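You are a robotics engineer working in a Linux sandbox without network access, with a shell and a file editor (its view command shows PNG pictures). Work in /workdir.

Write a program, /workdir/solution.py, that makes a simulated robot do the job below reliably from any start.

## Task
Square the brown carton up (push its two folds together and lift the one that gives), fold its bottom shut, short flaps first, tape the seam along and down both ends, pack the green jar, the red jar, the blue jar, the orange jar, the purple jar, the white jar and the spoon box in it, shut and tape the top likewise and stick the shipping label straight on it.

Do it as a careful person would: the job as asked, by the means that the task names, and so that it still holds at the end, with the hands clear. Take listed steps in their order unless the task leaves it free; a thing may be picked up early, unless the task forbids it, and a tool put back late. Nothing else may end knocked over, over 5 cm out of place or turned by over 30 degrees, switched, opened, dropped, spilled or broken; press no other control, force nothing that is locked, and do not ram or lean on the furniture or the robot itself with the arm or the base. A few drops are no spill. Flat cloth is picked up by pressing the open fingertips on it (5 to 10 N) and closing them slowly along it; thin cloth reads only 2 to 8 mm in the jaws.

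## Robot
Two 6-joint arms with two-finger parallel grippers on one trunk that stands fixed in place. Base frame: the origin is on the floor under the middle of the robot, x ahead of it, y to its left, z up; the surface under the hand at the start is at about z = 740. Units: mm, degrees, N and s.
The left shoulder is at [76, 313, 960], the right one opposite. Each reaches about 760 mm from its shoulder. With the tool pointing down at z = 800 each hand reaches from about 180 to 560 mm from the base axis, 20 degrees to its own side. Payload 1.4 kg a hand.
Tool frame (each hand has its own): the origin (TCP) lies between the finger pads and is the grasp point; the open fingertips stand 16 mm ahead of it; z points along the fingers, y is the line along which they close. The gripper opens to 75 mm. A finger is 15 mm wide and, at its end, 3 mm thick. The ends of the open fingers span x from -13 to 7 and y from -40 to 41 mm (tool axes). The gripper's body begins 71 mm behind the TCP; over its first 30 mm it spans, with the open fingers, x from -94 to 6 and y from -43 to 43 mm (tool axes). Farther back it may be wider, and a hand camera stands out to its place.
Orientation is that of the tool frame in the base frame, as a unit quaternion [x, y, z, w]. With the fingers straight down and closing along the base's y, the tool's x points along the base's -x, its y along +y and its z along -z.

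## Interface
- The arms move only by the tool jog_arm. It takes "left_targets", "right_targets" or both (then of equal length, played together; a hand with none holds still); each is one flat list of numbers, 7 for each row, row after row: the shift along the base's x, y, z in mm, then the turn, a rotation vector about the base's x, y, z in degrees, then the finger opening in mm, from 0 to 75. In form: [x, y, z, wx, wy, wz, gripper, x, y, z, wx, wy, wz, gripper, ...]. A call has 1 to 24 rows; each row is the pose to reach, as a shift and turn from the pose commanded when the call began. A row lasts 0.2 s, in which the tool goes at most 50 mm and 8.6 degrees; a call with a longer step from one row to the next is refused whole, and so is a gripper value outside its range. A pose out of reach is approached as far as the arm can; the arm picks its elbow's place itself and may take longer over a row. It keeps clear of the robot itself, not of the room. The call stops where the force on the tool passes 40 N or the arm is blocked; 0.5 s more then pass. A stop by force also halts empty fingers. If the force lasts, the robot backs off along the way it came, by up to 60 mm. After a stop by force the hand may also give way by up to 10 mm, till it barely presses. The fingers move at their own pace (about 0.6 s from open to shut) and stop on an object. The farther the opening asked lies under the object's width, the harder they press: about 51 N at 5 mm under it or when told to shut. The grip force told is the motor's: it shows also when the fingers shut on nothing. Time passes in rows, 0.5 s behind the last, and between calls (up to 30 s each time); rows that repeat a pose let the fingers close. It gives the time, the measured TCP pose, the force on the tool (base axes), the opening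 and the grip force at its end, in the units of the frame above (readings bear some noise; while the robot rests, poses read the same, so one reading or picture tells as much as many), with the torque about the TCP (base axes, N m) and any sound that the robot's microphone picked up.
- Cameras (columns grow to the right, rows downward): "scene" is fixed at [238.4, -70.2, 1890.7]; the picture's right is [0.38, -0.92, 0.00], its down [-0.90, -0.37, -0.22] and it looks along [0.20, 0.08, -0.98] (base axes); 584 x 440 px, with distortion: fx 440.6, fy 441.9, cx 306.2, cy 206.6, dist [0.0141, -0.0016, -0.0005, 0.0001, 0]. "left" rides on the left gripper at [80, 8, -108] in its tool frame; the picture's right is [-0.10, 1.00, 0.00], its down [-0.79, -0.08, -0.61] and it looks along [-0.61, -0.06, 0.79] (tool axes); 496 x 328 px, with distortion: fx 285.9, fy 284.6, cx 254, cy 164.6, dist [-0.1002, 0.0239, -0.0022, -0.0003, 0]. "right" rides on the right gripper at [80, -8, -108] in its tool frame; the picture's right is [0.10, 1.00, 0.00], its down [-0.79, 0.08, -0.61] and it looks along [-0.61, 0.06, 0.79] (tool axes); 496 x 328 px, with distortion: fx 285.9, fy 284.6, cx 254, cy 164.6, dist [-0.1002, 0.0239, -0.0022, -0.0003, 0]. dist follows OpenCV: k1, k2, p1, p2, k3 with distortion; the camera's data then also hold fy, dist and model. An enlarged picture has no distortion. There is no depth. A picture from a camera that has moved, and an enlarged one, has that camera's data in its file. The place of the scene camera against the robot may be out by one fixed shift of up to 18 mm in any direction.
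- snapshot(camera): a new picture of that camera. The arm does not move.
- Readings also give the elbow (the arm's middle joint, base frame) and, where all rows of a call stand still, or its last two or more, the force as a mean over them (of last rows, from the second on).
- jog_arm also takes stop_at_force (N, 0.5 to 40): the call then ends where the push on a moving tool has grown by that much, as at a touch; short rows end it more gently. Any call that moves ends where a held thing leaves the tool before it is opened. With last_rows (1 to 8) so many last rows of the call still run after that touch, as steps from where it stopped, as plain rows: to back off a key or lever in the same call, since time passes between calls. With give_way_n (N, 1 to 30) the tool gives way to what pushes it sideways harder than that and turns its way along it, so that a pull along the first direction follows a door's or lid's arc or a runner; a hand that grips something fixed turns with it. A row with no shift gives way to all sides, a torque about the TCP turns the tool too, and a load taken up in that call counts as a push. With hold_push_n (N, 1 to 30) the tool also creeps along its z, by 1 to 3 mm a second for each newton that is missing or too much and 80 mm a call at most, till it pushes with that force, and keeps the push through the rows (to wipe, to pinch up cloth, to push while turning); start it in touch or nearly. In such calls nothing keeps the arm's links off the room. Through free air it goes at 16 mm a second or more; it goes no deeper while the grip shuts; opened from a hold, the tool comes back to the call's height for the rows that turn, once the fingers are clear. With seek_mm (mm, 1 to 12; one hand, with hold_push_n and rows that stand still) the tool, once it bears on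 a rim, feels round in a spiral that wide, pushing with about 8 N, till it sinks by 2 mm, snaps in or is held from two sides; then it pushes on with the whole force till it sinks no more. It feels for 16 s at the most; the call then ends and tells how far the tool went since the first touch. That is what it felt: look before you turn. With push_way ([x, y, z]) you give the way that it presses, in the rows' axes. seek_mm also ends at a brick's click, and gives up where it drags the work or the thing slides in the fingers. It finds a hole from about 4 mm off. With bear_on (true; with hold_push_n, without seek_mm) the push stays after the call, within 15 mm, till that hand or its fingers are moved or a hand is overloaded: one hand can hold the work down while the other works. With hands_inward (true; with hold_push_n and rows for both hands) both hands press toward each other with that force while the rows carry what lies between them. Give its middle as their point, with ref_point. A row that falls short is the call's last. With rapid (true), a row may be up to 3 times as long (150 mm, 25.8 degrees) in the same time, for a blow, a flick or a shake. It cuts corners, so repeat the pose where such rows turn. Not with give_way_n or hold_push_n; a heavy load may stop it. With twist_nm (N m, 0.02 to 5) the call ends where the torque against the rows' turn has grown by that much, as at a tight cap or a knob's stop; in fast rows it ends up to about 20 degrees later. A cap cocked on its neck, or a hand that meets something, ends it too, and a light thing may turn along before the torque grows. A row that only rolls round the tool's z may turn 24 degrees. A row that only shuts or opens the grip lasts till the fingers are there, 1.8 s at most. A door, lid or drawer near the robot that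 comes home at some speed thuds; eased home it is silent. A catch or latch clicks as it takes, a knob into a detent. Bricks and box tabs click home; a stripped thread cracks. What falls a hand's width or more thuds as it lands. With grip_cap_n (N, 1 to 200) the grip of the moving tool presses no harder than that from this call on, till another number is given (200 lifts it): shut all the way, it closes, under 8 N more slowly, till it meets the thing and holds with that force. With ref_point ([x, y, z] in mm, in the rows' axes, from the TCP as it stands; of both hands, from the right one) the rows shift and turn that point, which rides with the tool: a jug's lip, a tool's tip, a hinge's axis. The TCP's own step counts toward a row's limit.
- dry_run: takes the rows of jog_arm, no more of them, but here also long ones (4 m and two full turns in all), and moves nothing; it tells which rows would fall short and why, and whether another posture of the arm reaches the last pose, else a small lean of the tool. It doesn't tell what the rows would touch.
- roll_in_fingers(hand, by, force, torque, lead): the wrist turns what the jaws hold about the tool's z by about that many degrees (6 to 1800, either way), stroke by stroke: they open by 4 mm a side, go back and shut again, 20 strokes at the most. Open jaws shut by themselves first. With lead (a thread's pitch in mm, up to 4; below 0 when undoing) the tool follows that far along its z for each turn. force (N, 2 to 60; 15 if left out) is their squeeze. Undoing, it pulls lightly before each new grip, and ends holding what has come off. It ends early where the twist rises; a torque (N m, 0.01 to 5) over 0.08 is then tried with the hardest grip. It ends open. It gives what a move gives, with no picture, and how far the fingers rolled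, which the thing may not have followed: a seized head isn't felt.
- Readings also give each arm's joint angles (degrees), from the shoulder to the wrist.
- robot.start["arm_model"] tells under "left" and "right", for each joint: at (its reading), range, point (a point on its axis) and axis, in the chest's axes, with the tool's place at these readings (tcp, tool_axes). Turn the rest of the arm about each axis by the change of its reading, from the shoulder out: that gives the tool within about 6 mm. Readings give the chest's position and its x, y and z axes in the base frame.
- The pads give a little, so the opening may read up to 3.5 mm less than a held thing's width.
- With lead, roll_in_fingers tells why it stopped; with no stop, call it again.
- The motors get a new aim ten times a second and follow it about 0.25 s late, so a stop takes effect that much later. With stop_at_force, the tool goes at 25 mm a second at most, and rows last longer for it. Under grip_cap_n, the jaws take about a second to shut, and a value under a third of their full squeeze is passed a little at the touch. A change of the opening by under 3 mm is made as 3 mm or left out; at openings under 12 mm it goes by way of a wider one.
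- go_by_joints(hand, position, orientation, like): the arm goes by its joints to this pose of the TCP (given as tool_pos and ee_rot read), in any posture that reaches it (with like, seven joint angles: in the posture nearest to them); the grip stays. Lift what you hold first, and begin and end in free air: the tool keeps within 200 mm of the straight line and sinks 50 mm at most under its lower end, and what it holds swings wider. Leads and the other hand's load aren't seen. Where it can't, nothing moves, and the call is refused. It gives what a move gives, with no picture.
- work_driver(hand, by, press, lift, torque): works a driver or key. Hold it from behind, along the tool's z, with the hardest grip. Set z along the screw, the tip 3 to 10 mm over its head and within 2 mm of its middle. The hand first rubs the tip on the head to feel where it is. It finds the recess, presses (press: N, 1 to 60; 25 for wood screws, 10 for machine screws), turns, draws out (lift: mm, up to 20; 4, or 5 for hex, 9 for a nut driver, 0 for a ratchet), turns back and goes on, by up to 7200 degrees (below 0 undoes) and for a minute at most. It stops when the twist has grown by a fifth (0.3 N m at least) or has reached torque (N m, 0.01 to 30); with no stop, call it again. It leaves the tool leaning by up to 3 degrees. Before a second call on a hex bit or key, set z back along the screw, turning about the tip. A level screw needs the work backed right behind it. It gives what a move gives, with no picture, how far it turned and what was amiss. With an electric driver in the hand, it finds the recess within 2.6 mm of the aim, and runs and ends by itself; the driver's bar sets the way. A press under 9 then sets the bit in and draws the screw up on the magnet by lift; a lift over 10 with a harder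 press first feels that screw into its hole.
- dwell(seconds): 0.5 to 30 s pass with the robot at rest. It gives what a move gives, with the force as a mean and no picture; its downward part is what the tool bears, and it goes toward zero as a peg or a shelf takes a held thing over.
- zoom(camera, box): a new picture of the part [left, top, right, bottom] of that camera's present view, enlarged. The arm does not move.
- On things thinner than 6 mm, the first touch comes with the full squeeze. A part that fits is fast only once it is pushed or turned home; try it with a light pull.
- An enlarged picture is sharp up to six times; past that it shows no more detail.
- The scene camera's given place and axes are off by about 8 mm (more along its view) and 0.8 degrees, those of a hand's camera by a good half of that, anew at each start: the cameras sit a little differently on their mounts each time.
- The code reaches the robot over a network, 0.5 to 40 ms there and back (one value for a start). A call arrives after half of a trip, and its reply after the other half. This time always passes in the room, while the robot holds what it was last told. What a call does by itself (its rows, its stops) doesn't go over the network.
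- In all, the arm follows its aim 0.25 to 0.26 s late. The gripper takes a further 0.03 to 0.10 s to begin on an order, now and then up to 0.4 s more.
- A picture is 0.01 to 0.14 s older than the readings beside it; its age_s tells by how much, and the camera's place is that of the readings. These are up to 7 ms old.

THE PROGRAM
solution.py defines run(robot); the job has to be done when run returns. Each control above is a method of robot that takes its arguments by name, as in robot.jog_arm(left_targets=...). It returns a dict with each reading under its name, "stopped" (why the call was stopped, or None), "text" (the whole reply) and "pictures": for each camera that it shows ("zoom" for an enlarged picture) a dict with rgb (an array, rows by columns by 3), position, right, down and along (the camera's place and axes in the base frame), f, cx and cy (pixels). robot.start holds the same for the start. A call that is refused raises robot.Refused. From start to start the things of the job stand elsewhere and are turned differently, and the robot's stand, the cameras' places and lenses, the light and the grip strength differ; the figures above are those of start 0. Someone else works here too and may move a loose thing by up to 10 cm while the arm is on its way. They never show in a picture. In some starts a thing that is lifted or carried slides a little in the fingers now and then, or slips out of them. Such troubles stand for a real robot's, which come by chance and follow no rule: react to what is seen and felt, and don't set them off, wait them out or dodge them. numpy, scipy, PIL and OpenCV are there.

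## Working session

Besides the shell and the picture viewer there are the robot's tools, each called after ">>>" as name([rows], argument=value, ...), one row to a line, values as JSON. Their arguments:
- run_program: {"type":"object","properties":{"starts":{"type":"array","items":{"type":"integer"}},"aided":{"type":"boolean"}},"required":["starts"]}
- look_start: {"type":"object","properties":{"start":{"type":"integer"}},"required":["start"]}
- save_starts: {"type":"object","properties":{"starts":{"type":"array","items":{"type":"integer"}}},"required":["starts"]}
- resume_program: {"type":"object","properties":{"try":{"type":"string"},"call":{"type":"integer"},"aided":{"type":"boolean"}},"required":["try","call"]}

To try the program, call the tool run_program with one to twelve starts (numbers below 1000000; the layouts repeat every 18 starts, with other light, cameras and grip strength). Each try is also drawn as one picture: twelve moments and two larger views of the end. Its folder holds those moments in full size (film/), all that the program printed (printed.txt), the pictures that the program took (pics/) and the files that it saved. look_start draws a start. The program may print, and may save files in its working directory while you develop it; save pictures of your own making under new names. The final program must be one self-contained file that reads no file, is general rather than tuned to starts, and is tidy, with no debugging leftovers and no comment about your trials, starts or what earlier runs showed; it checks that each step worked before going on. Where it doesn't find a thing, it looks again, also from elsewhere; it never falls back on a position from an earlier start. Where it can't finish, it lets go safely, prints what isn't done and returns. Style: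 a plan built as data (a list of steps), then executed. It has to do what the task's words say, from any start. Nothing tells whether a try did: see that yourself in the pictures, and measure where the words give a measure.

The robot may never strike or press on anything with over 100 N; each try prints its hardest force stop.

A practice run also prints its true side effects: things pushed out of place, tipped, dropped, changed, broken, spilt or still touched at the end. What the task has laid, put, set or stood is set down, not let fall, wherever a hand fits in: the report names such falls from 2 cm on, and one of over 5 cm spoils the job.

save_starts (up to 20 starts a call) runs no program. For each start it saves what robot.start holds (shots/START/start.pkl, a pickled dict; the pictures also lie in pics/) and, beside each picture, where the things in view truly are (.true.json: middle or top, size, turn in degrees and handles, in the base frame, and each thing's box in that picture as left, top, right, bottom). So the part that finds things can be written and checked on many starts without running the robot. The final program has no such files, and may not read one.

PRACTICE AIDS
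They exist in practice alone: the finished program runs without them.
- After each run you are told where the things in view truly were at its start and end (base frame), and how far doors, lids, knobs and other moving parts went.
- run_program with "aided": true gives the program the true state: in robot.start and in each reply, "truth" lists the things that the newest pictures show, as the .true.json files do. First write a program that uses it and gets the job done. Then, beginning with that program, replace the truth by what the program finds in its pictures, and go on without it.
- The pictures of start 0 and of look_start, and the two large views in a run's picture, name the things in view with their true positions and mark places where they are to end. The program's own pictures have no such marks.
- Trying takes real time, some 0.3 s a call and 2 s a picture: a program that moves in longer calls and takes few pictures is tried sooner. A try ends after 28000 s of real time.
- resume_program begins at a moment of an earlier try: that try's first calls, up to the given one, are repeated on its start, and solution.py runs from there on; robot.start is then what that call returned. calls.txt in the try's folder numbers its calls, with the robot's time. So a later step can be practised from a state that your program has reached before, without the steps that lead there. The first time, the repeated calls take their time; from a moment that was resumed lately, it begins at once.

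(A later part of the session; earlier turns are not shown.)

```bash
cd /workdir; cat src/c_motion.py src/d_carton.py
```

```text
# ---------------------------------------------------------------------------------------------
# Moving the arms. Aims are true poses; the errors of the readings and the give of the soft
# joints under a load or a wanted push are made up for in the commands.
# ---------------------------------------------------------------------------------------------

Aim = namedtuple('Aim', 'pose opening force', defaults=(None, (0, 0, 0)))
Option = namedtuple('Option', 'merit number way opening')
Load = namedtuple('Load', 'name way opening grasp width weight middle balls')
NO_LOAD = Load(None, None, 0, np.eye(4), 0, 0, 0 * Z, np.zeros((0, 4)))
GUN, FEEDER, LABEL = 'tape gun', 'label feeder', 'label'
ROWS_PER_CALL, ROW_SHIFT, ROW_TURN = 24, 48, 8.3
GOOD, FAIR = 1.6, 1.0
HOME = vec(-10, -5, 95, 70, 90, 0)
TRUNK = [block(np.eye(4), (-200, -490, 780), (156, 490, 856)), drum(shift(-80, 0, 850), 68, 1000)]
MOUNTS = [drum(shift(base - 110 * Z), 56, 162) for base in BASE.values()]


JOINTS, CAMERA, FOOT = slice(0, 6), slice(6, 12), slice(12, 18)
USUAL_ERRORS = np.r_[np.zeros(16), -0.7, 0]


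def foot_error(hand, errors):
    return shift(BASE[hand]) @ twist(errors[..., FOOT]) @ shift(-BASE[hand])


def true_pose(hand, joints, errors):
    """Where the tool is at these readings, given the errors of the joints, the camera and the arm's foot."""
    return foot_error(hand, errors) @ forward(hand, joints + errors[..., JOINTS] + flex(hand, joints))


class Arm:
    """One arm: what it reads, what it was told, and how its readings err."""

    def __init__(self, hand, reply):
        self.hand, self.errors, self.load, self.contact = hand, USUAL_ERRORS, NO_LOAD, TIP * Z
        self.read(reply)
        self.opening, self.mount = 75, inv(self.reading) @ camera_pose(reply['pictures'][hand])
        self.sight = HandView(self, reply['pictures'][hand])
        self.accept()
        self.stopped = False

    def read(self, reply):
        self.joints = np.delete(np.array(reply[self.hand + '_joint angles'], float), 2)
        self.reading = shift(reply[self.hand + '_tool_pos'])
        self.reading[:3, :3] = Rotation.from_quat(reply[self.hand + '_ee_rot']).as_matrix()
        self.width = reply[self.hand + '_width']

    def accept(self):
        """After a stop the robot takes the measured pose as the commanded one."""
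        self.command, self.aim, self.force, self.stopped = self.reading, self.pose, np.zeros(3), True

    @property
    def pose(self):
        rounding = place(self.reading) - place(forward(self.hand, self.joints))
        return shift(rounding) @ true_pose(self.hand, self.joints, self.errors)

    def joints_for(self, pose):
        return inverse(self.hand, inv(foot_error(self.hand, self.errors)) @ pose) - self.errors[JOINTS]

    def pose_for(self, joints):
        return foot_error(self.hand, self.errors) @ forward(self.hand, joints + self.errors[JOINTS])

    def lead(self, joints, force):
        """How far the command must lead the joints to bear the load and push with this force."""
        frames = link_frames(self.hand, joints)
        tool = frames[5] @ shift(WRIST_TO_TCP)
        torque = (joint_torques(self.hand, frames, at(tool, self.contact), force)
                  + joint_torques(self.hand, frames, at(tool @ inv(self.load.grasp), self.load.middle), self.load.weight * Z))
        return np.degrees(torque / STIFFNESS)

    def command_for(self, pose, force):
        joints = self.joints_for(pose)
        joints = joints - flex(self.hand, joints)
        joints = joints + self.lead(joints, force)
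        if (joints < JOINT_LOW).any() or (joints > JOINT_HIGH).any():
            raise Trouble(f'the {self.hand} arm cannot reach')
        return forward(self.hand, joints)

    def push(self):
        """The force that the contact point exerts, from how far the joints trail the command."""
        idle = self.lead(self.joints, np.zeros(3))
        trail = inverse(self.hand, self.command) - self.joints - idle
        return np.linalg.lstsq((self.lead(self.joints, np.eye(3)) - idle).T, trail, rcond=None)[0]

    def trunk_room(self, joints):
        """The room from the trunk as the robot itself reckons it, by its readings."""
        return gap(arm_balls(self.hand, forward(self.hand, joints), 75)[..., 3:, :], TRUNK + MOUNTS) - 14

    def balls(self, pose=None, opening=None):
        pose = self.aim if pose is None else pose
        own = arm_balls(self.hand, pose, self.opening if opening is None else opening)
        return np.concatenate([own, carried(pose @ inv(self.load.grasp), self.load.balls)], -2)


class Cell:
    """The robot in its room."""

    def __init__(self, robot):
        self.robot = robot
        self.arms = {hand: Arm(hand, robot.start) for hand in HANDS}
        self.things = {'table': [block(np.eye(4), (-300, -1500, 600), (1500, 1500, TABLE))], 'robot': TRUNK}
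        self.flat, self.sleeve, self.opened = None, None, FLAT_ANGLE
        self.box, self.or_else, self.upper, self.lower, self.bottom_up = None, [], UPRIGHT, UPRIGHT, False
        self.poses, self.packed, self.handled, self.taped, self.sounds = {}, [], set(), set(), ''
        self.gun_home = self.board = self.table = self.scene = self.survey = None
        self.scene_error = np.eye(4)

    def call(self, control, **arguments):
        reply = getattr(self.robot, control)(**arguments)
        self.sounds += ' '.join(re.findall('heard.*', reply['text']))
        if 'left_joint angles' in reply:
            for arm in self.arms.values():
                arm.read(reply)
        return reply

    def set_box(self, pose=None, upper=None):
        """Notes where the box is and how its flaps stand; a box that is turned over swaps its two ends."""
        self.box = self.box if pose is None else pose
        self.upper = self.upper if upper is None else tuple(upper)
        if self.box[2, 2] < -0.5:
            self.box, self.upper, self.lower = self.box @ rot(X, 180), self.lower, self.upper
            self.bottom_up = not self.bottom_up
        self.things['carton'] = box_solids(self.box, self.upper, self.lower)

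    def set_sleeve(self, base, angle):
        self.sleeve, self.opened, self.things['carton'] = base, angle, sleeve_solids(base, angle)

    def set_thing(self, name, pose):
        solids = gun_solids(pose) if name == GUN else feeder_solids(pose) if name == FEEDER else item_solids(name, pose)
        self.poses[name], self.things[name] = pose, solids

    def points(self, name):
        return np.vstack([corners(solid) for solid in self.things[name]])

    def inside_table(self, points):
        """How far points lie inside the part of the table that is known: from its edge to the farthest things."""
        return np.minimum(points[..., :2] - self.table[0], self.table[1] - points[..., :2]).min(-1)

    def supposed(self, without=(), box=None, upper=None):
        """A copy to plan with: without some things, or with the box or its flaps set otherwise."""
        cell = copy.copy(self)
        cell.things = {name: solids for name, solids in self.things.items() if name not in without}
        cell.poses, cell.or_else = dict(self.poses), []
        if box is not None or upper is not None:
            cell.set_box(box, upper)
        return cell

    def solids(self, *without):
        return [solid for name, parts in self.things.items() if name not in without for solid in parts]

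    def move(self, speed=30, hold=0, stop_at_force=None, **ways):
        """Takes each named hand through its aims, in step with the other, at `speed` mm a row.

        Tells whether a touch ended the move; any other stop is trouble.
        """
        ways = {hand: [way] if isinstance(way, Aim) else list(way) for hand, way in ways.items()}
        now = {hand: Aim(self.arms[hand].aim, self.arms[hand].opening, self.arms[hand].force)
               for hand in ways}
        rows = []
        for aims in zip(*ways.values()):
            goal = {hand: Aim(now[hand].pose if aim.pose is None else aim.pose,
                              now[hand].opening if aim.opening is None else aim.opening,
                              np.asarray(aim.force, float)) for hand, aim in zip(ways, aims)}
            count = max(max(norm(place(goal[hand].pose) - place(now[hand].pose)) / speed,
                            norm(turn_between(now[hand].pose, goal[hand].pose)) / min(7.5, speed / 3),
                            norm(goal[hand].force - now[hand].force) / 4, 1) for hand in ways)
            for share in np.linspace(0, 1, int(count + 0.99) + 1)[1:]:
                rows.append({hand: Aim(blend(now[hand].pose, goal[hand].pose, share), goal[hand].opening,
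                                       now[hand].force + share * (goal[hand].force - now[hand].force))
                             for hand in ways})
            now = goal
        return self.play(rows + rows[-1:] * hold, stop_at_force)

    def play(self, rows, stop_at_force=None):
        """Sends rows of aims to the robot, adding rows wherever a step would be too long."""
        hands = list(rows[0])
        commands, last = [], {hand: self.arms[hand].command for hand in hands}
        for row in rows:
            goal = {hand: self.arms[hand].command_for(aim.pose, aim.force) for hand, aim in row.items()}
            count = max(max(norm(place(goal[hand]) - place(last[hand])) / ROW_SHIFT,
                            norm(turn_between(last[hand], goal[hand])) / ROW_TURN) for hand in hands)
            commands += [(row, {hand: blend(last[hand], goal[hand], share) for hand in hands})
                         for share in np.linspace(0, 1, int(count) + 2)[1:]]
            last = goal
        options = {'stop_at_force': stop_at_force} if stop_at_force else {}
        for first in range(0, len(commands), ROWS_PER_CALL):
            part = commands[first:first + ROWS_PER_CALL]
            for hand in hands:
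                start = self.arms[hand].command
                options[hand + '_targets'] = [
                    float(number) for row, poses in part for number in
                    (*place(poses[hand] - start), *turn_between(start, poses[hand]), row[hand].opening)]
            reply = self.call('jog_arm', **options)
            row, poses = part[-1]
            for hand in hands:
                arm = self.arms[hand]
                (arm.aim, arm.opening, arm.force), arm.command = row[hand], poses[hand]
            if reply['stopped'] or re.search('commanded pose is now|out of reach', reply['text']):
                for hand in hands:
                    self.arms[hand].accept()
                if stop_at_force and 'limit' not in str(reply['stopped']):
                    return True
                raise Trouble(reply['stopped'] or 'an arm fell short of its aim')
        return False

    def felt(self, hand):
        """The mean force that a resting hand exerts on its surroundings, less what it carries."""
        reply = self.call('dwell', seconds=0.6)
        return -np.array(reply[hand + '_mean force']) - self.arms[hand].load.weight * Z

    def press(self, hand, direction, force, most=20):
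        """Creeps on in this direction until the hand presses with the force; tells how far it went."""
        arm, gone = self.arms[hand], 0
        while gone < most and (missing := force - self.felt(hand) @ direction) > 0:
            step = np.clip(missing / 3, 0.7, 2)
            gone += step
            self.move(**{hand: Aim(shift(step * direction) @ arm.aim, None, arm.force)})
        return gone

    def catch_up(self, hand, direction):
        """Where the contact point has been held back from its aim, goes on in this direction till it is there."""
        arm = self.arms[hand]
        goal = at(arm.aim, arm.contact)
        for _ in range(3):
            behind = (goal - at(arm.pose, arm.contact)) @ direction
            print('behind', round(behind, 1), end=' ')  #dbg
            if behind < 6:
                break
            self.move(speed=8, hold=1, **{hand: Aim(shift(min(behind, 10) * direction) @ arm.aim, None, arm.force)})

    def grip(self, hand, opening):
        arm = self.arms[hand]
        self.move(hold=3, **{hand: Aim(None, opening, arm.force)})
        return arm.width

    def room(self, hand, poses, opening, without=(), touched=(), pushed=()):
        """Joint room (degrees) and free room (mm) of ways (n, k, 4, 4) for one hand.

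        Things named in `without` are left out. The fingertips may reach the solids in `touched`,
        the whole fingers those in `pushed`.
        """
        arm = self.arms[hand]
        joints = arm.joints_for(poses)
        joint = joint_room(joints).min(-1)
        free, opening = np.full(len(poses), -99.0), np.broadcast_to(opening, poses.shape[:2])
        solids, near = self.solids('table', *without), [*touched, *self.things['table']]
        for part in portions(np.flatnonzero(joint > 3), 400 // poses.shape[1]):
            tools = poses[part]
            body = body_balls(hand, inverse(hand, tools))
            free[part] = np.min([gap(body, [*solids, *near, *pushed]), arm.trunk_room(joints[part]),
                                 gap(carried(tools, finger_balls(opening[part])), solids),
                                 3 * gap(carried(tools, finger_balls(opening[part], 6)), near)], 0).min(-1)
        return joint, free

    def options(self, hand, poses, opening, cost=0, **scene):
        """The feasible ones of several ways (n, k, 4, 4) for one hand, the best first."""
        merits = merit(*self.room(hand, poses, opening, **scene)) - np.ravel(cost)
        opening = np.broadcast_to(opening, poses.shape[:2])
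        return [Option(merits[n], n, poses[n], opening[n]) for n in np.argsort(-merits) if np.isfinite(merits[n])]

    def pair(self, left=None, right=None):
        """The best options for two hands that keep apart, and their merit; a hand with none stands still."""
        options = {hand: given[:40] if given is not None else
                   [Option(2.3, 0, self.arms[hand].aim[None], self.arms[hand].opening)]
                   for hand, given in zip(HANDS, (left, right))}
        balls = {hand: [arm_balls(hand, option.way, option.opening) for option in options[hand]] for hand in HANDS}
        sums = sorted(((weakest(a.merit, b.merit), i, j) for i, a in enumerate(options['left'])
                       for j, b in enumerate(options['right'])), reverse=True)
        record, picks = -np.inf, None
        for total, i, j in sums[:600]:
            if total <= record:
                break
            apart = arms_apart(balls['left'][i], balls['right'][j]).min()
            if apart > 6 and (score := total - max(0, 0.7 - apart / 35)) > record:
                record, picks = score, {'left': options['left'][i], 'right': options['right'][j]}
        return record, picks

    def choose(self, hand, poses, opening, cost=0, **scene):
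        """The best of several ways for one hand, with the other standing still."""
        return best(self.pair(**{hand: self.options(hand, poses, opening, cost, **scene)}))[hand]

    def travel(self, hand, pose, opening=None, without=()):
        """Takes a hand to a pose by a way that keeps clear of everything known, slowly where that is near."""
        arm = self.arms[hand]
        opening = arm.opening if opening is None else opening
        solids, other = self.solids(*without), self.arms[OTHER[hand]].balls()

        def clearance(joints):
            balls = arm.balls(arm.pose_for(joints), max(opening, arm.opening))
            return np.min([gap(balls, solids), arms_apart(balls, other) - 5, arm.trunk_room(joints)], 0)

        ends = np.array([arm.aim, pose])
        raised = shift(0, 0, vec(0, 50, 110, 190))[:, None] @ ends
        backed = ends @ shift(0, 0, vec(-40, -100))[:, None]
        plain = np.vstack([arm.joints_for(np.concatenate([raised, backed]).reshape(-1, 4, 4)), HOME])
        for wanted, count in ((30, 25), (15, 25), (5, 25), (5, 150)):
            corners = find_way(scatter(plain, count), clearance, wanted)
            if corners is not None:
                break
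        expect(corners is not None, f'no free way for the {hand} arm')
        rows = []
        for a, b in zip(corners, corners[1:]):
            joints = np.linspace(a, b, 30)
            poses, pace = arm.pose_for(joints), np.clip(0.8 * clearance(joints), 9, 25 if arm.load.weight else 40)
            spans = np.maximum(norm(np.diff(place(poses), axis=0)) / pace[1:],
                               norm(turn_between(poses[:-1], poses[1:])) / np.minimum(pace[1:] / 3, 7.5))
            times = np.r_[0, np.cumsum(spans + 1e-6)]
            shares = np.interp(np.linspace(0, times[-1], int(times[-1]) + 2)[1:], times, np.linspace(0, 1, 30))
            poses = arm.pose_for(a + (b - a) * np.r_[shares, 1][:, None])
            rows += [{hand: Aim(step, opening, np.zeros(3))} for step in poses]
        self.play(rows)

    def go_home(self, *hands):
        for hand in hands:
            self.travel(hand, self.arms[hand].pose_for(HOME))
            if self.arms[hand].stopped:
                self.renew_command(hand)

    def renew_command(self, hand):
        """Gives the command as a whole pose: rows only tell changes, and a stop leaves it in doubt."""
        arm = self.arms[hand]
        before = place(arm.reading - arm.command), turn_between(arm.command, arm.reading)  #dbg
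        self.call('go_by_joints', hand=hand, position=place(arm.command).tolist(),
                  orientation=Rotation.from_matrix(arm.command[:3, :3]).as_quat().tolist(),
                  like=np.insert(arm.joints, 2, 0).tolist())
        print('renewed', hand, *before, place(arm.reading - arm.command), turn_between(arm.command, arm.reading))  #dbg
        arm.stopped = False


def scatter(nodes, count):
    """These joint-space nodes, with more of them round the first two and between those and the home posture."""
    middles = np.array([nodes[0], nodes[1], *[(nodes[0] + nodes[1] + HOME) / 3] * 3, (nodes[0] + nodes[1]) / 2])
    spread = np.random.default_rng(0).normal(0, vec(10, 10, 25, 25, 25, 15)[:, None], (count, 6, 6))
    return np.vstack([nodes, *(middles + spread)])


def find_way(nodes, clearance, wanted):
    """The shortest chain of joint-space nodes from node 0 to node 1 that has enough room.

    Near the two ends, which may lie close to things, the room only has to grow steadily.
    """
    weights, ends = vec(1, 1, 1, 0.5, 0.5, 0.3), nodes[:2]
    at_ends, checked = clearance(ends) - 3, set()

    def roomy(joints):
        from_ends = norm((joints[:, None] - ends) * weights)
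        return clearance(joints) >= np.minimum(wanted, (at_ends + from_ends * wanted / 12).min(-1))

    nodes = np.vstack([ends, nodes[2:][(joint_room(nodes[2:]) > 4) & roomy(nodes[2:])]])
    lengths = norm((nodes[:, None] - nodes) * weights)
    costs = 10 + lengths + lengths ** 2 * len(nodes) / 50000
    for _ in range(100 + len(nodes)):
        total, before = sparse.csgraph.dijkstra(costs, indices=1, return_predecessors=True)
        if not np.isfinite(total[0]):
            return None
        chain = [0]
        while chain[-1] != 1:
            chain.append(before[chain[-1]])
        edges = set(zip(chain, chain[1:])) - checked
        blocked = [(a, b) for a, b in edges if not roomy(np.linspace(nodes[a], nodes[b], 5 + int(lengths[a, b] / 1.5))).all()]
        if not blocked:
            return nodes[chain]
        checked |= edges
        for a, b in blocked:
            costs[a, b] = costs[b, a] = np.inf
    return None


def merit(joint, free):
    """How good a way with this joint room and free room is; about 2 where both are ample."""
    score = np.interp(joint, (3, 6, 12), (-0.5, 0.5, 1)) + np.minimum(free / 15, 1)
    score = score + (np.minimum(joint, 30) + np.minimum(free, 40)) / 300
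    return np.where((joint > 3) & (free > 0), score, -np.inf)


def weakest(*merits):
    """The merit of several ways that are all needed."""
    return (min(merits) + sum(merits) / len(merits)) / 2


def top(scored):
    """The (merit, plan) pair with the highest merit."""
    return max(scored, key=lambda entry: entry[0], default=(-np.inf, None))


def best(*scored):
    score, plan = top(scored)
    expect(np.isfinite(score), 'there is no room for the hands')
    return plan

# ---------------------------------------------------------------------------------------------
# The carton's shape
# ---------------------------------------------------------------------------------------------

LONG, SHORT, CARD, FLAP = 220, 150, 3.5, 75
LONG_WALL, SHORT_WALL = 91, 84
HALF_FLAT = LONG_WALL / 2 + FLAP
FLAT_HEIGHT, FLAT_ANGLE, OVERFOLD = 12.5, 2, 134
CREASE_TORQUE = 1.55
SHORT_FLAPS, LONG_FLAPS = (0, 2), (1, 3)
UPRIGHT, SHUT = (0, 0, 0, 0), (90, 90, 90, 90)


def right_fold(angle):
    """The rising fold of a sleeve that lies on a long wall, whose middle is the origin."""
    return vec(0, -LONG / 2 - SHORT * cos(angle), CARD + SHORT * sin(angle))


def sleeve_solids(base, angle):
    """The four sides, flaps included, of a lying sleeve that is opened by this angle."""
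    low, top = base @ shift(0, -LONG / 2, CARD), base @ shift(right_fold(angle))
    across = shift(0, LONG, 0)
    return [block(low, (-HALF_FLAT, 0, -CARD), (HALF_FLAT, LONG, 0)),
            block(top, (-HALF_FLAT, 0, 0), (HALF_FLAT, LONG, CARD)),
            block(low @ rot(X, -angle), (-HALF_FLAT, -SHORT, -CARD), (HALF_FLAT, 0, 0)),
            block(low @ across @ rot(X, -angle), (-HALF_FLAT, -SHORT, 0), (HALF_FLAT, 0, CARD))]


def hinge(box, side):
    """The frame of an upper flap's crease: x along it, y inward, z along the unfolded flap.

    A box's frame lies in its middle, x along the seam, z up; side 0 is the one at +x.
    """
    out, up = (SHORT, LONG_WALL) if side in LONG_FLAPS else (LONG, SHORT_WALL)
    return box @ rot(Z, 90 * side) @ shift(out / 2, 0, up / 2) @ rot(Z, 90)


def flap_solid(box, side, angle):
    half = (LONG if side in LONG_FLAPS else SHORT) / 2 - CARD
    return block(hinge(box, side) @ rot(X, -np.asarray(angle)), (-half, -CARD, 0), (half, 0, FLAP))


def wall_solid(box, side):
    half, height = (LONG / 2, LONG_WALL) if side in LONG_FLAPS else (SHORT / 2, SHORT_WALL)
    return block(hinge(box, side), (-half, -CARD, -height), (half, 0, 0))


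def box_solids(box, upper=UPRIGHT, lower=UPRIGHT):
    return ([flap_solid(box, side, upper[side]) for side in range(4)]
            + [wall_solid(box, side) for side in range(4)]
            + [flap_solid(box @ rot(X, 180), side, lower[side]) for side in range(4)])


def extent(flaps):
    """How far one end of the box, with its flaps at these angles, reaches from the middle."""
    return LONG_WALL / 2 + max(CARD, FLAP * cos(flaps[1]), FLAP * cos(flaps[3]))


def box_outline(above, below):
    """Points, as balls, all over a box that reaches this far above and below its middle."""
    grid = choices(x=np.linspace(-1, 1, 7), y=np.linspace(-1, 1, 5), z=np.linspace(-1, 1, 7))
    points = np.hstack(grid)
    x, y, z = points[(np.abs(points) == 1).any(-1)].T
    return vec(x * (LONG / 2 + CARD), y * (SHORT / 2 + CARD), (above - below + z * (above + below)) / 2, 0)
```

```bash
cd /workdir; cat src/e_sight.py src/g_find.py
```

```text
# ---------------------------------------------------------------------------------------------
# Seeing with the hand cameras
# ---------------------------------------------------------------------------------------------

GRIPPER_PLATE = np.hstack(choices(x=(-94, 7), y=(-70, 70), z=(-67, -80)))


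def camera_pose(picture):
    pose = shift(picture['position'])
    pose[:3, :3] = Rotation.from_matrix(np.transpose([picture[axis] for axis in ('right', 'down', 'along')])).as_matrix()
    return pose


def corners(solid):
    """Points (..., n, 3) whose hull is the solid."""
    around = np.arange(11, 360, 22.5 if solid.rounding else 90).repeat(2)
    outward = vec(cos(around), sin(around), np.resize([1, -1], len(around)))
    rounding = solid.rounding * (X + Y)
    return at(solid.pose[..., None, :, :], np.sign(outward) * (solid.half - rounding) + outward * rounding)


def paint(canvas, pixels, ink):
    cv2.fillConvexPoly(canvas, cv2.convexHull(np.int32(pixels * 16)), ink, shift=4)


def grown(mask, radius):
    return cv2.dilate(mask, cv2.getStructuringElement(cv2.MORPH_ELLIPSE, (2 * radius + 1,) * 2))


class View:
    """One picture, freed of distortion, and where it was taken from. `clear` is 0 where the robot is in the way."""

    def __init__(self, picture):
        self.pose = self.reading = camera_pose(picture)
        self.focus, self.centre = vec(picture['f'], picture['fy']), vec(picture['cx'], picture['cy'])
        lens = np.vstack([np.c_[np.diag(self.focus), self.centre], Z])
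        rgb = np.asarray(picture['rgb'], 'uint8')
        pixels, _ = cv2.initUndistortRectifyMap(lens, np.array(picture['dist'], float), None, lens,
                                                rgb.shape[1::-1], cv2.CV_32FC2)
        self.rgb = cv2.remap(rgb, pixels, None, cv2.INTER_CUBIC, borderMode=cv2.BORDER_REPLICATE)
        self.clear = np.ones(rgb.shape[:2], 'float32')

    def hide(self, hulls, margin):
        self.clear = self.clear * (1 - grown(self.covered(hulls), margin))

    def hide_balls(self, balls, margin):
        balls = balls[at(inv(self.pose), balls[:, :3])[:, 2] > 40]
        self.hide(corners(Solid(shift(balls[:, :3]), balls[:, None, 3:] + 6)), margin)

    def project(self, points):
        """The pixels (column, row) of points; those behind the camera land far outside the picture."""
        local = (points - place(self.pose)) @ self.pose[:3, :3]
        flat = local[..., :2] / np.maximum(local[..., 2:], np.abs(local[..., :2]).max(-1, keepdims=True) / 20)
        return flat * self.focus + self.centre

    def sample(self, image, points):
        """The values of an image of this view at a grid (rows, columns, 3) of points; 0 out of sight."""
        return cv2.remap(image, self.project(points).astype('float32'), None, cv2.INTER_LINEAR)

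    def covered(self, hulls):
        """1 where the picture shows the hull of any of these sets of points."""
        mask = np.zeros(self.rgb.shape[:2], 'uint8')
        for points in hulls:
            if (at(inv(self.pose), points)[:, 2] > 0).any():
                paint(mask, self.project(points), 1)
        return mask

    def tints(self):
        """Each pixel's tint: the logarithms of red to green, green to blue and brightness, less the table's."""
        red, green, blue = np.log(cv2.GaussianBlur(np.float32(self.rgb), (0, 0), 0.7) + 4).transpose(2, 0, 1)
        tints = np.dstack([red - green, green - blue, (red + green + blue) / 12])
        clear = self.clear[::4, ::4]
        pixels, table = tints[::4, ::4][clear == clear.max()], np.zeros(3)
        for reach in (0.14, 0.1, 0.1):
            apart = norm(pixels[:, :2] - table[:2])
            grey = pixels[apart <= max(reach, apart.min())]
            table = np.median(grey[grey[:, 2] >= np.percentile(grey[:, 2], 85) - 0.12], 0)
        return np.float32(tints - table)

    def edges(self):
        """Each pixel's edge, as a vector at twice the angle of its gradient and of length 1 if plain, and `clear`."""
        down, right = np.gradient(self.tints() * np.float32([1, 1, 4]), axis=(0, 1))
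        edges = ((right + 1j * down) ** 2).sum(-1)
        edges = cv2.GaussianBlur(np.float32(np.dstack([edges.real, edges.imag, np.abs(edges)])), (0, 0), 1.2)
        return np.dstack([edges[..., :2] / (edges[..., 2:] + 0.05 ** 2), self.clear])

    def trace(self, edges, lines):
        """For even rows of points (n, ..., k, 3): how well an edge runs along each, and its share of the line in pixels."""
        pixels = self.project(lines)
        step = (pixels[..., 1:2, :] - pixels[..., :1, :]) @ (1, 1j)
        found = self.sample(edges, lines.reshape(len(lines), -1, 3)).reshape(lines.shape)
        return -(found[..., :2] @ (1, 1j) * np.exp(-2j * np.angle(step))).real, np.minimum(np.abs(step), 40) * found[..., 2]


class HandView(View):
    def __init__(self, arm, picture):
        super().__init__(picture)
        self.hand, self.joints = arm.hand, arm.joints
        finger = FINGER_EDGES * vec(1, 1.3, 1) + arm.width / 2 * Y
        self.hide((at(arm.reading, part) for part in (finger, finger * vec(1, -1, 1), GRIPPER_PLATE)), 11)
        self.pose = self.corrected(arm.errors)

    def corrected(self, errors):
        """The camera's true pose, given the errors of its arm."""
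        return (true_pose(self.hand, self.joints, errors) @ inv(forward(self.hand, self.joints))
                @ self.reading @ twist(errors[..., CAMERA]))


def overview(cell):
    """A view from the fixed camera above the table."""
    view = View(cell.call('snapshot', camera='scene')['pictures']['scene'])
    view.pose = cell.scene_error @ view.reading
    for arm in cell.arms.values():
        view.hide_balls(arm.balls(arm.pose), 2)
    return view


def plane_grid(frame, half_x, half_y, step):
    """A grid of points on a frame's x-y plane, laid out as seen from above with x upward."""
    x, y = np.arange(half_x, -half_x - 1e-6, -step), np.arange(half_y, -half_y - 1e-6, -step)
    return at(frame, vec(x[:, None], y, 0))


def camera_ways(cell, hand, targets, distances):
    """Tool poses that show one of the targets above the fingertips, their merits and their slopes."""
    c = choices(target=range(len(targets)), distance=distances, azimuth=range(-120, 121, 20),
                slope=(30, 42, 54, 66, 78), roll=range(-90, 91, 30))
    targets = np.asarray(targets, float)[c.target.astype(int)]
    cameras = (shift(targets) @ rot(Z, c.azimuth) @ rot(Y, c.slope - 90) @ shift(0, 0, c.distance)
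               @ rot(Z, 90 + c.roll) @ rot(X, 180 - 13))
    poses = cameras @ inv(cell.arms[hand].mount)
    joint, free = cell.room(hand, poses, 75)
    shoulder_loaded = flex(hand, inverse(hand, poses[:, 0]))[:, 1] > PLAY[1] + 0.05
    good = (joint > 6) & (free > 25) & shoulder_loaded
    good[good] = arms_apart(arm_balls(hand, poses[good, 0], 75), cell.arms[OTHER[hand]].balls()) > 30
    return poses[good, 0], cameras[good, 0], c.slope[good, 0]


def take_view(cell, hand, pose=None):
    if pose is not None:
        cell.travel(hand, pose, 75)
    cell.call('dwell', seconds=0.5)
    view = HandView(cell.arms[hand], cell.call('snapshot', camera=hand)['pictures'][hand])
    view.hide_balls(cell.arms[OTHER[hand]].balls(), 11)
    return view


def take_views(cell, hand, poses):
    """Views from all these poses, the nearest first."""
    arm, poses, views = cell.arms[hand], list(poses), []
    while poses:
        poses.sort(key=lambda pose: -np.abs(arm.joints_for(pose) - arm.joints).max())
        views.append(take_view(cell, hand, poses.pop()))
    return views


def in_sight(arm, cameras, points):
    """How well (0 to 1) each of the points lies inside the free part of the picture from each camera pose."""
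    inside = cv2.distanceTransform(np.pad(np.uint8(arm.sight.clear), 1), cv2.DIST_L2, 3)
    return arm.sight.sample(np.minimum(inside / 20, 1), at(arm.sight.pose @ inv(cameras)[:, None], points))


def scan(cell, hand, points, count):
    """Views that between them show all the points from high above."""
    poses, cameras, _ = camera_ways(cell, hand, points[::len(points) // 20], (320, 420))
    lines = place(cameras)[:, None] - points
    worth = in_sight(cell.arms[hand], cameras, points) * unit(lines)[..., 2] ** 4 * np.minimum(1, 400 / norm(lines)) ** 2
    picks = []
    for _ in range(count):
        picks.append(np.exp(-3 * (worth + worth[picks].sum(0))).sum(-1).argmin())
    return take_views(cell, hand, poses[picks])


def look(cell, hand, points, distance, name=None, unlike=()):
    """A steep view of the points, past everything but the named thing, from another side than the views `unlike`."""
    arm, target = cell.arms[hand], (points.min(0) + points.max(0)) / 2
    poses, cameras, slopes = camera_ways(cell, hand, [target], distance * vec(1, 1.15, 1.35, 1.6, 1.9))
    expect(len(poses), f'the {hand} camera cannot get there')
    lines = place(cameras) - target
    sight = np.pad(target + lines[:, None] * np.linspace(0.1, 0.9, 17)[:, None], ((0, 0), (0, 0), (0, 1)))
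    free = np.minimum(gap(sight, cell.solids('table', name)), gap_between(sight, cell.arms[OTHER[hand]].balls()) / 3)
    costs = (2 * norm(lines) / distance - slopes / 30 - np.minimum(free, 25) / 8
             - 8 * in_sight(arm, cameras, points).mean(-1) + np.abs(arm.joints_for(poses) - arm.joints).max(-1) / 80)
    for view in unlike:
        costs += np.maximum(0, 3 - 5 * norm(unit(lines) - unit(place(view.pose) - target)))
    return take_view(cell, hand, poses[costs.argmin()])




# ---------------------------------------------------------------------------------------------
# Finding things: their outlines are laid over the patches of their colour
# ---------------------------------------------------------------------------------------------

TINTS = {'card': (0.18, 0.25), 'slate': (-0.08, -0.11, -0.23), 'yellow': (0.14, 0.86, -0.08),
         'green': (-0.55, 0.53, -0.18), 'red': (1.0, 0.05, -0.2), 'blue': (-0.47, -0.48, -0.165),
         'orange': (0.57, 0.7, -0.135), 'purple': (0.36, -0.63, -0.15)}


def likeness(tints, colour):
    """From 1 where a tint is of this colour to -1 where it is of another."""
    if colour == 'white':
        return np.clip(np.minimum(2 - norm(tints[..., :2]) / 0.07, 2 + tints[..., 2] / 0.04), -1, 1)
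    wanted, least = np.float32(TINTS[colour]), 0.68 if colour == 'card' else 0.5
    tints = tints[..., :len(wanted)]
    strength = tints @ wanted / (wanted @ wanted)
    aside = norm(tints - strength[..., None] * wanted) / norm(wanted)
    return np.clip(4 * np.min([strength - least, 2.3 - strength, 0.5 * strength + 0.1 - aside], 0), -1, 1)


class Outline:
    """Lays the outline of a thing over views.

    Its shape maps numbers to solids, and to others that hide them; `firmness` holds each number toward 0.
    """

    def __init__(self, views, colour, shape, masks, firmness=0):
        self.views, self.shape, self.firmness = views, shape, firmness
        self.likeness = [likeness(view.tints(), colour) * view.clear * (1 - grown(view.covered(map(corners, masks)), 3))
                         for view in views]

    def sums(self, numbers):
        """For each row of numbers, the sum of the likeness within the outline."""
        solids, hiding = self.shape(*np.transpose(numbers))
        hulls = [np.broadcast_to(points, (len(numbers), *points.shape[-2:])) for points in map(corners, solids + hiding)]
        totals = np.zeros(len(numbers))
        for view, image in zip(self.views, self.likeness):
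            canvas = np.zeros(image.shape, 'uint8')
            for row, parts in enumerate(zip(*map(view.project, hulls))):
                for number, pixels in enumerate(parts):
                    paint(canvas, pixels, int(number < len(solids)))
                left, top, width, height = cv2.boundingRect(canvas)
                window = np.s_[top:top + height, left:left + width]
                totals[row] += np.einsum('ij,ij', image[window], canvas[window])
                canvas[window] = 0
        return totals

    def worth(self, numbers):
        return self.sums(numbers) - np.minimum(self.firmness * numbers ** 2, 150).sum(-1)

    def fit(self, starts, steps, halvings=7):
        """The numbers of the most worth, searched from the best of the `starts` in ever finer steps."""
        numbers, steps = starts[self.worth(starts).argmax()], np.diag(steps)[np.flatnonzero(steps)]
        for scale in 0.5 ** np.arange(halvings):
            for _ in range(10):
                here, *around = self.worth(numbers + scale * np.vstack([0 * numbers, steps, -steps]))
                more, less = np.split(np.array(around), 2)
                if max(around) <= here:
                    break
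                moves = np.where(more > less, 1, -1) * (np.maximum(more, less) > here)
                moves = np.array([moves, moves * (np.maximum(more, less) == max(around))])
                tries = numbers + scale * moves @ steps
                numbers = tries[self.worth(tries).argmax()]
        return numbers

    def agreement(self, numbers):
        """The share of the outline along which the colour does end."""
        steps = []
        for view, likeness in zip(self.views, self.likeness):
            shown, hiding = (view.covered(map(corners, solids)) for solids in self.shape(*numbers))
            inside, seen = shown & ~hiding, np.float32(likeness != 0)
            (near, near_weight), (far, far_weight) = (
                [cv2.blur(image * side, (11, 11))[grown(inside, 1) > inside] for image in (likeness, seen)]
                for side in (inside, 1 - inside))
            both = np.minimum(near_weight, far_weight) > 0.3
            steps += list(near[both] / near_weight[both] - far[both] / far_weight[both])
        return (np.array(steps) > 0.45).sum() / (len(steps) + 10)


class Wireframe(Outline):
    """Also lays the rims of a thing's thin panels over the edges in the views."""

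    SPAN = np.linspace(-0.88, 0.88, 8)
    RIMS = np.array([vec(SPAN, 0, 1), vec(1, 0, SPAN), vec(-1, 0, SPAN), vec(SPAN, 0, -1)])

    def __init__(self, plainness, views, *more):
        super().__init__(views, *more)
        self.plainness, self.edges = np.array(plainness)[..., None], [view.edges() for view in views]

    def rims(self, numbers):
        """For each row of numbers and each panel: the length of its rims that is borne out, and that is in sight."""
        panels, _ = self.shape(*np.transpose(numbers))
        poses = np.stack(np.broadcast_arrays(*(panel.pose for panel in panels)), 1)
        halves, back = np.array([panel.half for panel in panels])[:, None], np.linalg.inv(poses)
        lines = at(poses[:, :, None, None], self.RIMS * halves[:, None])
        local = np.float32(lines.reshape(len(poses), 1, -1, 3) @ np.swapaxes(back[..., :3, :3], -1, -2)
                           + place(back)[:, :, None])
        borne = in_sight = 0
        for view, edges in zip(self.views, self.edges):
            eye = np.float32(at(back, place(view.pose)))[:, :, None]
            behind = -local[..., 1] * np.sign(eye[..., 1])
            crossing = local + (eye - local) * (behind / (np.abs(behind) + np.abs(eye[..., 1])))[..., None]
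            hidden = ((behind > 2.5) & (np.abs(crossing) < halves)[..., ::2].all(-1)).any(1)
            support, lengths = view.trace(edges, lines)
            lengths = lengths * self.plainness * ~hidden.reshape(lengths.shape)
            borne, in_sight = borne + (support * lengths).sum((-1, -2)), in_sight + lengths.sum((-1, -2))
        return borne, in_sight

    def sums(self, numbers):
        borne, in_sight = self.rims(numbers)
        return (borne - in_sight / 4).sum(-1) + super().sums(numbers) / 12


def moved(pose, x, y, yaw):
    """A pose shifted over the table and turned about the upright through its origin."""
    return shift(place(pose) + vec(x, y, 0)) @ rot(Z, yaw) @ shift(-place(pose)) @ pose


def around(reach, step, yaws=(0,), more=0):
    """Starts for a search: shifts up to this far, turns, and `more` numbers that begin at 0."""
    shifts = np.arange(-(reach // step), reach // step + 1) * step
    return np.pad(np.hstack(choices(x=shifts, y=shifts, yaw=yaws)), ((0, 0), (0, more)))


LID_RADIUS = 22


def lid_maps(views, grid, step):
    """For a level grid: how round an edge runs about each point at a lid's radius, and the tint within."""
    span = np.arange(-(26 // step), 26 // step + 1) * step
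    offsets = span + 1j * span[:, None]
    ring = np.exp(-((np.abs(offsets) - LID_RADIUS) / max(1, step)) ** 2 + 2j * np.angle(offsets))
    ring, disc = ring / np.abs(ring).sum(), np.float32(np.abs(offsets) < 15)
    rounds, tints, weights = 0, 0, 1e-6
    for view in views:
        image, seen = view.sample(view.tints() * np.float32([1, 1, 4]), grid), view.sample(view.clear, grid) > 0.99
        down, right = np.gradient(image, step, axis=(0, 1))
        edges = ((right + 1j * down) ** 2).sum(-1)
        edges = seen * edges / (np.abs(edges) + 0.02 ** 2)
        weight = cv2.filter2D(np.float32(seen), -1, np.abs(ring)) ** 4 * unit(place(view.pose) - grid)[..., 2] ** 4
        rounds = rounds + weight * (cv2.filter2D(edges.real, -1, ring.real) + cv2.filter2D(edges.imag, -1, ring.imag))
        tints = tints + weight[..., None] * cv2.filter2D(image, -1, disc / disc.sum()) * vec(1, 1, 0.25)
        weights = weights + weight
    return rounds / np.maximum(weights, 0.2), tints / weights[..., None]


Found = namedtuple('Found', 'pose sure more agreement', defaults=((), 0))


def in_front(cell, name):
    """The solids that may hide a part of this thing."""
    return cell.solids('table', 'board', 'clutter', 'unknown', name)


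def outline_search(cell, name, colour, shape, yaws, angles=()):
    """A search for a thing near a pose. Its shape may take angles too, which are near the given ones."""
    def search(views, near, reach=110):
        outline = Outline(views, colour,
                          lambda x, y, yaw, *more: shape(moved(near, x, y, yaw), *map(np.add, more, angles)),
                          in_front(cell, name), np.array([0, 0, 0] + [0.15] * len(angles)))
        numbers = outline.fit(around(reach, 22, yaws, len(angles)), [12, 12, 6] + [8] * len(angles))
        agreement = outline.agreement(numbers)
        print(f'<{name} {agreement:.2f}>', end='')  #dbg
        return Found(moved(near, *numbers[:3]), agreement > 0.66, numbers[3:] + angles, agreement)
    return search


def lid_scores(cell, name, rounds, tints, grid):
    """How much each point of the grid looks like the middle of this jar's lid."""
    return np.minimum(rounds, rounds * likeness(tints, name.split()[0])) * (cell.inside_table(grid) > -30)


def item_search(cell, name):
    if name == SPOON_BOX:
        return outline_search(cell, name, 'yellow', lambda pose: (item_solids(name, pose), []), range(-90, 90, 30))

    def search(views, near, reach=125):
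        grid = plane_grid(shift(place(near) + JAR_HEIGHT * Z), reach + 30, reach + 30, 1)
        scores = lid_scores(cell, name, *lid_maps(views, grid, 1), grid) * (norm(grid - grid.mean((0, 1))) < reach + 4)
        return Found(shift(grid.reshape(-1, 3)[scores.argmax()] - JAR_HEIGHT * Z), scores.max() > 0.62)
    return search


def locate(cell, name, search, guess, hands, distance):
    """Looks for a thing where it should be, again from other sides, and then round about."""
    guesses = [moved(guess, x, y, 0) for x, y in ((0, 0), (0, 0), (130, 0), (0, -130), (-130, 0), (0, 130))]
    earlier = []
    for _ in range(8):
        near, views = guesses.pop(0), []
        for hand in hands:
            views.append(look(cell, hand, at(near @ inv(guess), cell.points(name)), distance, name, unlike=views + earlier))
            if hands.count(hand) == 1 or len(views) == len(hands):
                cell.go_home(hand)
        found, earlier = search(views, near), views
        if found.sure and norm(place(found.pose) - place(near)) < distance / 5:
            return found
        guesses = [found.pose] * bool(found.sure) + guesses or [guess]
    raise Trouble(f'the {name} is not to be seen')


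def sleeve_search(cell, angle):
    return outline_search(cell, 'carton', 'card', lambda base, opened: (sleeve_solids(base, opened if angle > 10 else angle), []),
                          (-24, -12, 0, 12, 24), [angle])


def find_sleeve(cell):
    """Finds the lying sleeve, and how far it stands open."""
    def search(views, near):
        return max((sleeve_search(cell, angle)(views, near) for angle in angles), key=lambda found: found.agreement)

    angles = (FLAT_ANGLE, 35, 60, 90) if cell.opened > FLAT_ANGLE else (FLAT_ANGLE,)
    cell.scene = overview(cell)
    found = locate(cell, 'carton', search, cell.sleeve, HANDS, 400)
    cell.set_sleeve(found.pose, found.more[0])
    follow_goods(cell)


def box_search(cell):
    """A search for the box near a pose, by its colour and its edges. It may be a little out of square."""
    def shape(near, x, y, yaw, skew, *bends):
        box = moved(near, x, y, yaw) @ (np.eye(4) + sin(skew)[..., None, None] * np.outer((1, 0, 0, 0), (0, 1, 0, 0)))
        inside = Solid(box @ rot(X, 90), vec(LONG, SHORT_WALL, SHORT) / 2)
        return [*box_solids(box, [*map(np.add, bends, cell.upper)], cell.lower), inside], []

    def search(views, near, reach=110):
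        parts = views, 'card', partial(shape, near), in_front(cell, 'carton')
        frame = Wireframe(plainness, *parts, vec(0, 0, 0, 1, *[0.04] * 4))
        numbers = Outline(*parts).fit(around(reach, 22, (-24, -12, 0, 12, 24), 5), [12, 12, 6, 0, 0, 0, 0, 0], 2)
        numbers = frame.fit(numbers + around(8, 4, (-2, 0, 2), 5), [3, 3, 2, 2, 0, 0, 0, 0], 2)
        for _ in range(2):
            for side in range(4 * free):
                tries = np.tile(numbers, (38, 1))
                tries[1:, 4 + side] = np.arange(-80, 101, 5) - cell.upper[side]
                numbers = frame.fit(tries, [0], 0)
            numbers = frame.fit(numbers[None], [4, 4, 2, 2] + [4 * free] * 4, 4)
        borne, in_sight = frame.rims(numbers[None])
        support = borne.sum() / (in_sight.sum() + 200)
        print(f'<box {support:.2f} skew {numbers[3]:.0f}>', end='')  #dbg
        return Found(moved(near, *numbers[:3]), support > 0.38, numbers[4:] + cell.upper, frame.worth(numbers[None])[0])

    free, loose_flap, shut_flap = cell.upper != SHUT, (1, 1, 1, 0.5), (0, 0.5, 0.5, 0.5)
    plainness = ([loose_flap if free else shut_flap] * 4 + [(0, 0.5, 0.5, 0)] * 4
                 + [loose_flap if cell.lower != SHUT else shut_flap] * 4 + [(0, 0, 0, 0)])
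    return search


def find_box(cell):
    """Finds the box and the angles of its upper flaps.

    It is also looked for in the states `or_else`, in case it did not follow the hands.
    """
    def search(views, near):
        finds = [(box_search(state)(views, shift(place(near - state.box) * (X + Y)) @ state.box), state)
                 for state in (cell, *cell.or_else)]
        found, state = max(finds, key=lambda find: find[0].agreement * (1.11 if find[1] is cell else 1))
        return found._replace(more=(found.more, state))

    cell.scene = overview(cell)
    found = locate(cell, 'carton', search, cell.box, HANDS, 400)
    seen, state = found.more
    print('seen', I(seen), end='')  #dbg
    cell.lower, cell.bottom_up, cell.or_else = state.lower, state.bottom_up, []
    cell.set_box(found.pose, np.where(np.abs(seen - state.upper) > 7, seen, state.upper))
    follow_goods(cell)


def gun_search(cell):
    def red_parts(gun):
        return [block(gun, (-58, -9.5, -13), (70, 9.5, 13)), drum(gun @ shift(128.7, 27.5, 24.5), 36, 1)], []
    return outline_search(cell, GUN, 'red', red_parts, range(-30, 31, 15))


def find_gun(cell):
    cell.set_thing(GUN, locate(cell, GUN, gun_search(cell), cell.poses[GUN], ['right'] * 2, 320).pose)
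    if GUN not in cell.handled:
        cell.gun_home = cell.poses[GUN]


def label_search(cell):
    def feeder_round_label(label):
        return [block(label, (-24, -57, -LABEL_LEVEL), (84, 57, -1))], [label_solid(label)]
    return outline_search(cell, FEEDER, 'slate', feeder_round_label, range(-30, 31, 15))


def find_label(cell):
    cell.set_thing(FEEDER, locate(cell, FEEDER, label_search(cell), cell.poses[FEEDER], ['right'] * 2, 250).pose)


def find_item(cell, name):
    cell.set_thing(name, locate(cell, name, item_search(cell, name), cell.poses[name], ['left'], 260).pose)


def loose(cell):
    """The goods that stand on the table, the nearest to the work first."""
    return sorted(set(ITEMS) & set(cell.things), key=lambda name: norm(place(cell.poses[name]) - WORK))


def follow_goods(cell):
    """Follows up those goods that the last view from above shows at a new place."""
    for name in loose(cell):
        found = item_search(cell, name)([cell.scene], cell.poses[name])
        if found.sure and norm(place(found.pose - cell.poses[name])) > 18:
            print('watch', name, I(place(found.pose - cell.poses[name])))  #dbg
            cell.set_thing(name, found.pose)
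            find_item(cell, name)


def expect_unmoved(cell):
    """The last look before touching the carton: no card may show where there was none before."""
    before, now = cell.scene, overview(cell)
    was_card = ndimage.binary_fill_holes(grown(np.uint8(likeness(before.tints(), 'card') > -0.3), 2))
    near = grown(now.covered([cell.points('carton')]), 45) * now.clear * before.clear
    strayed = ndimage.binary_opening((likeness(now.tints(), 'card') * near > 0.3) & ~was_card)
    print('strayed', strayed.sum(), end=' ')  #dbg
    expect(strayed.sum() < 60, 'the carton has been moved')
```

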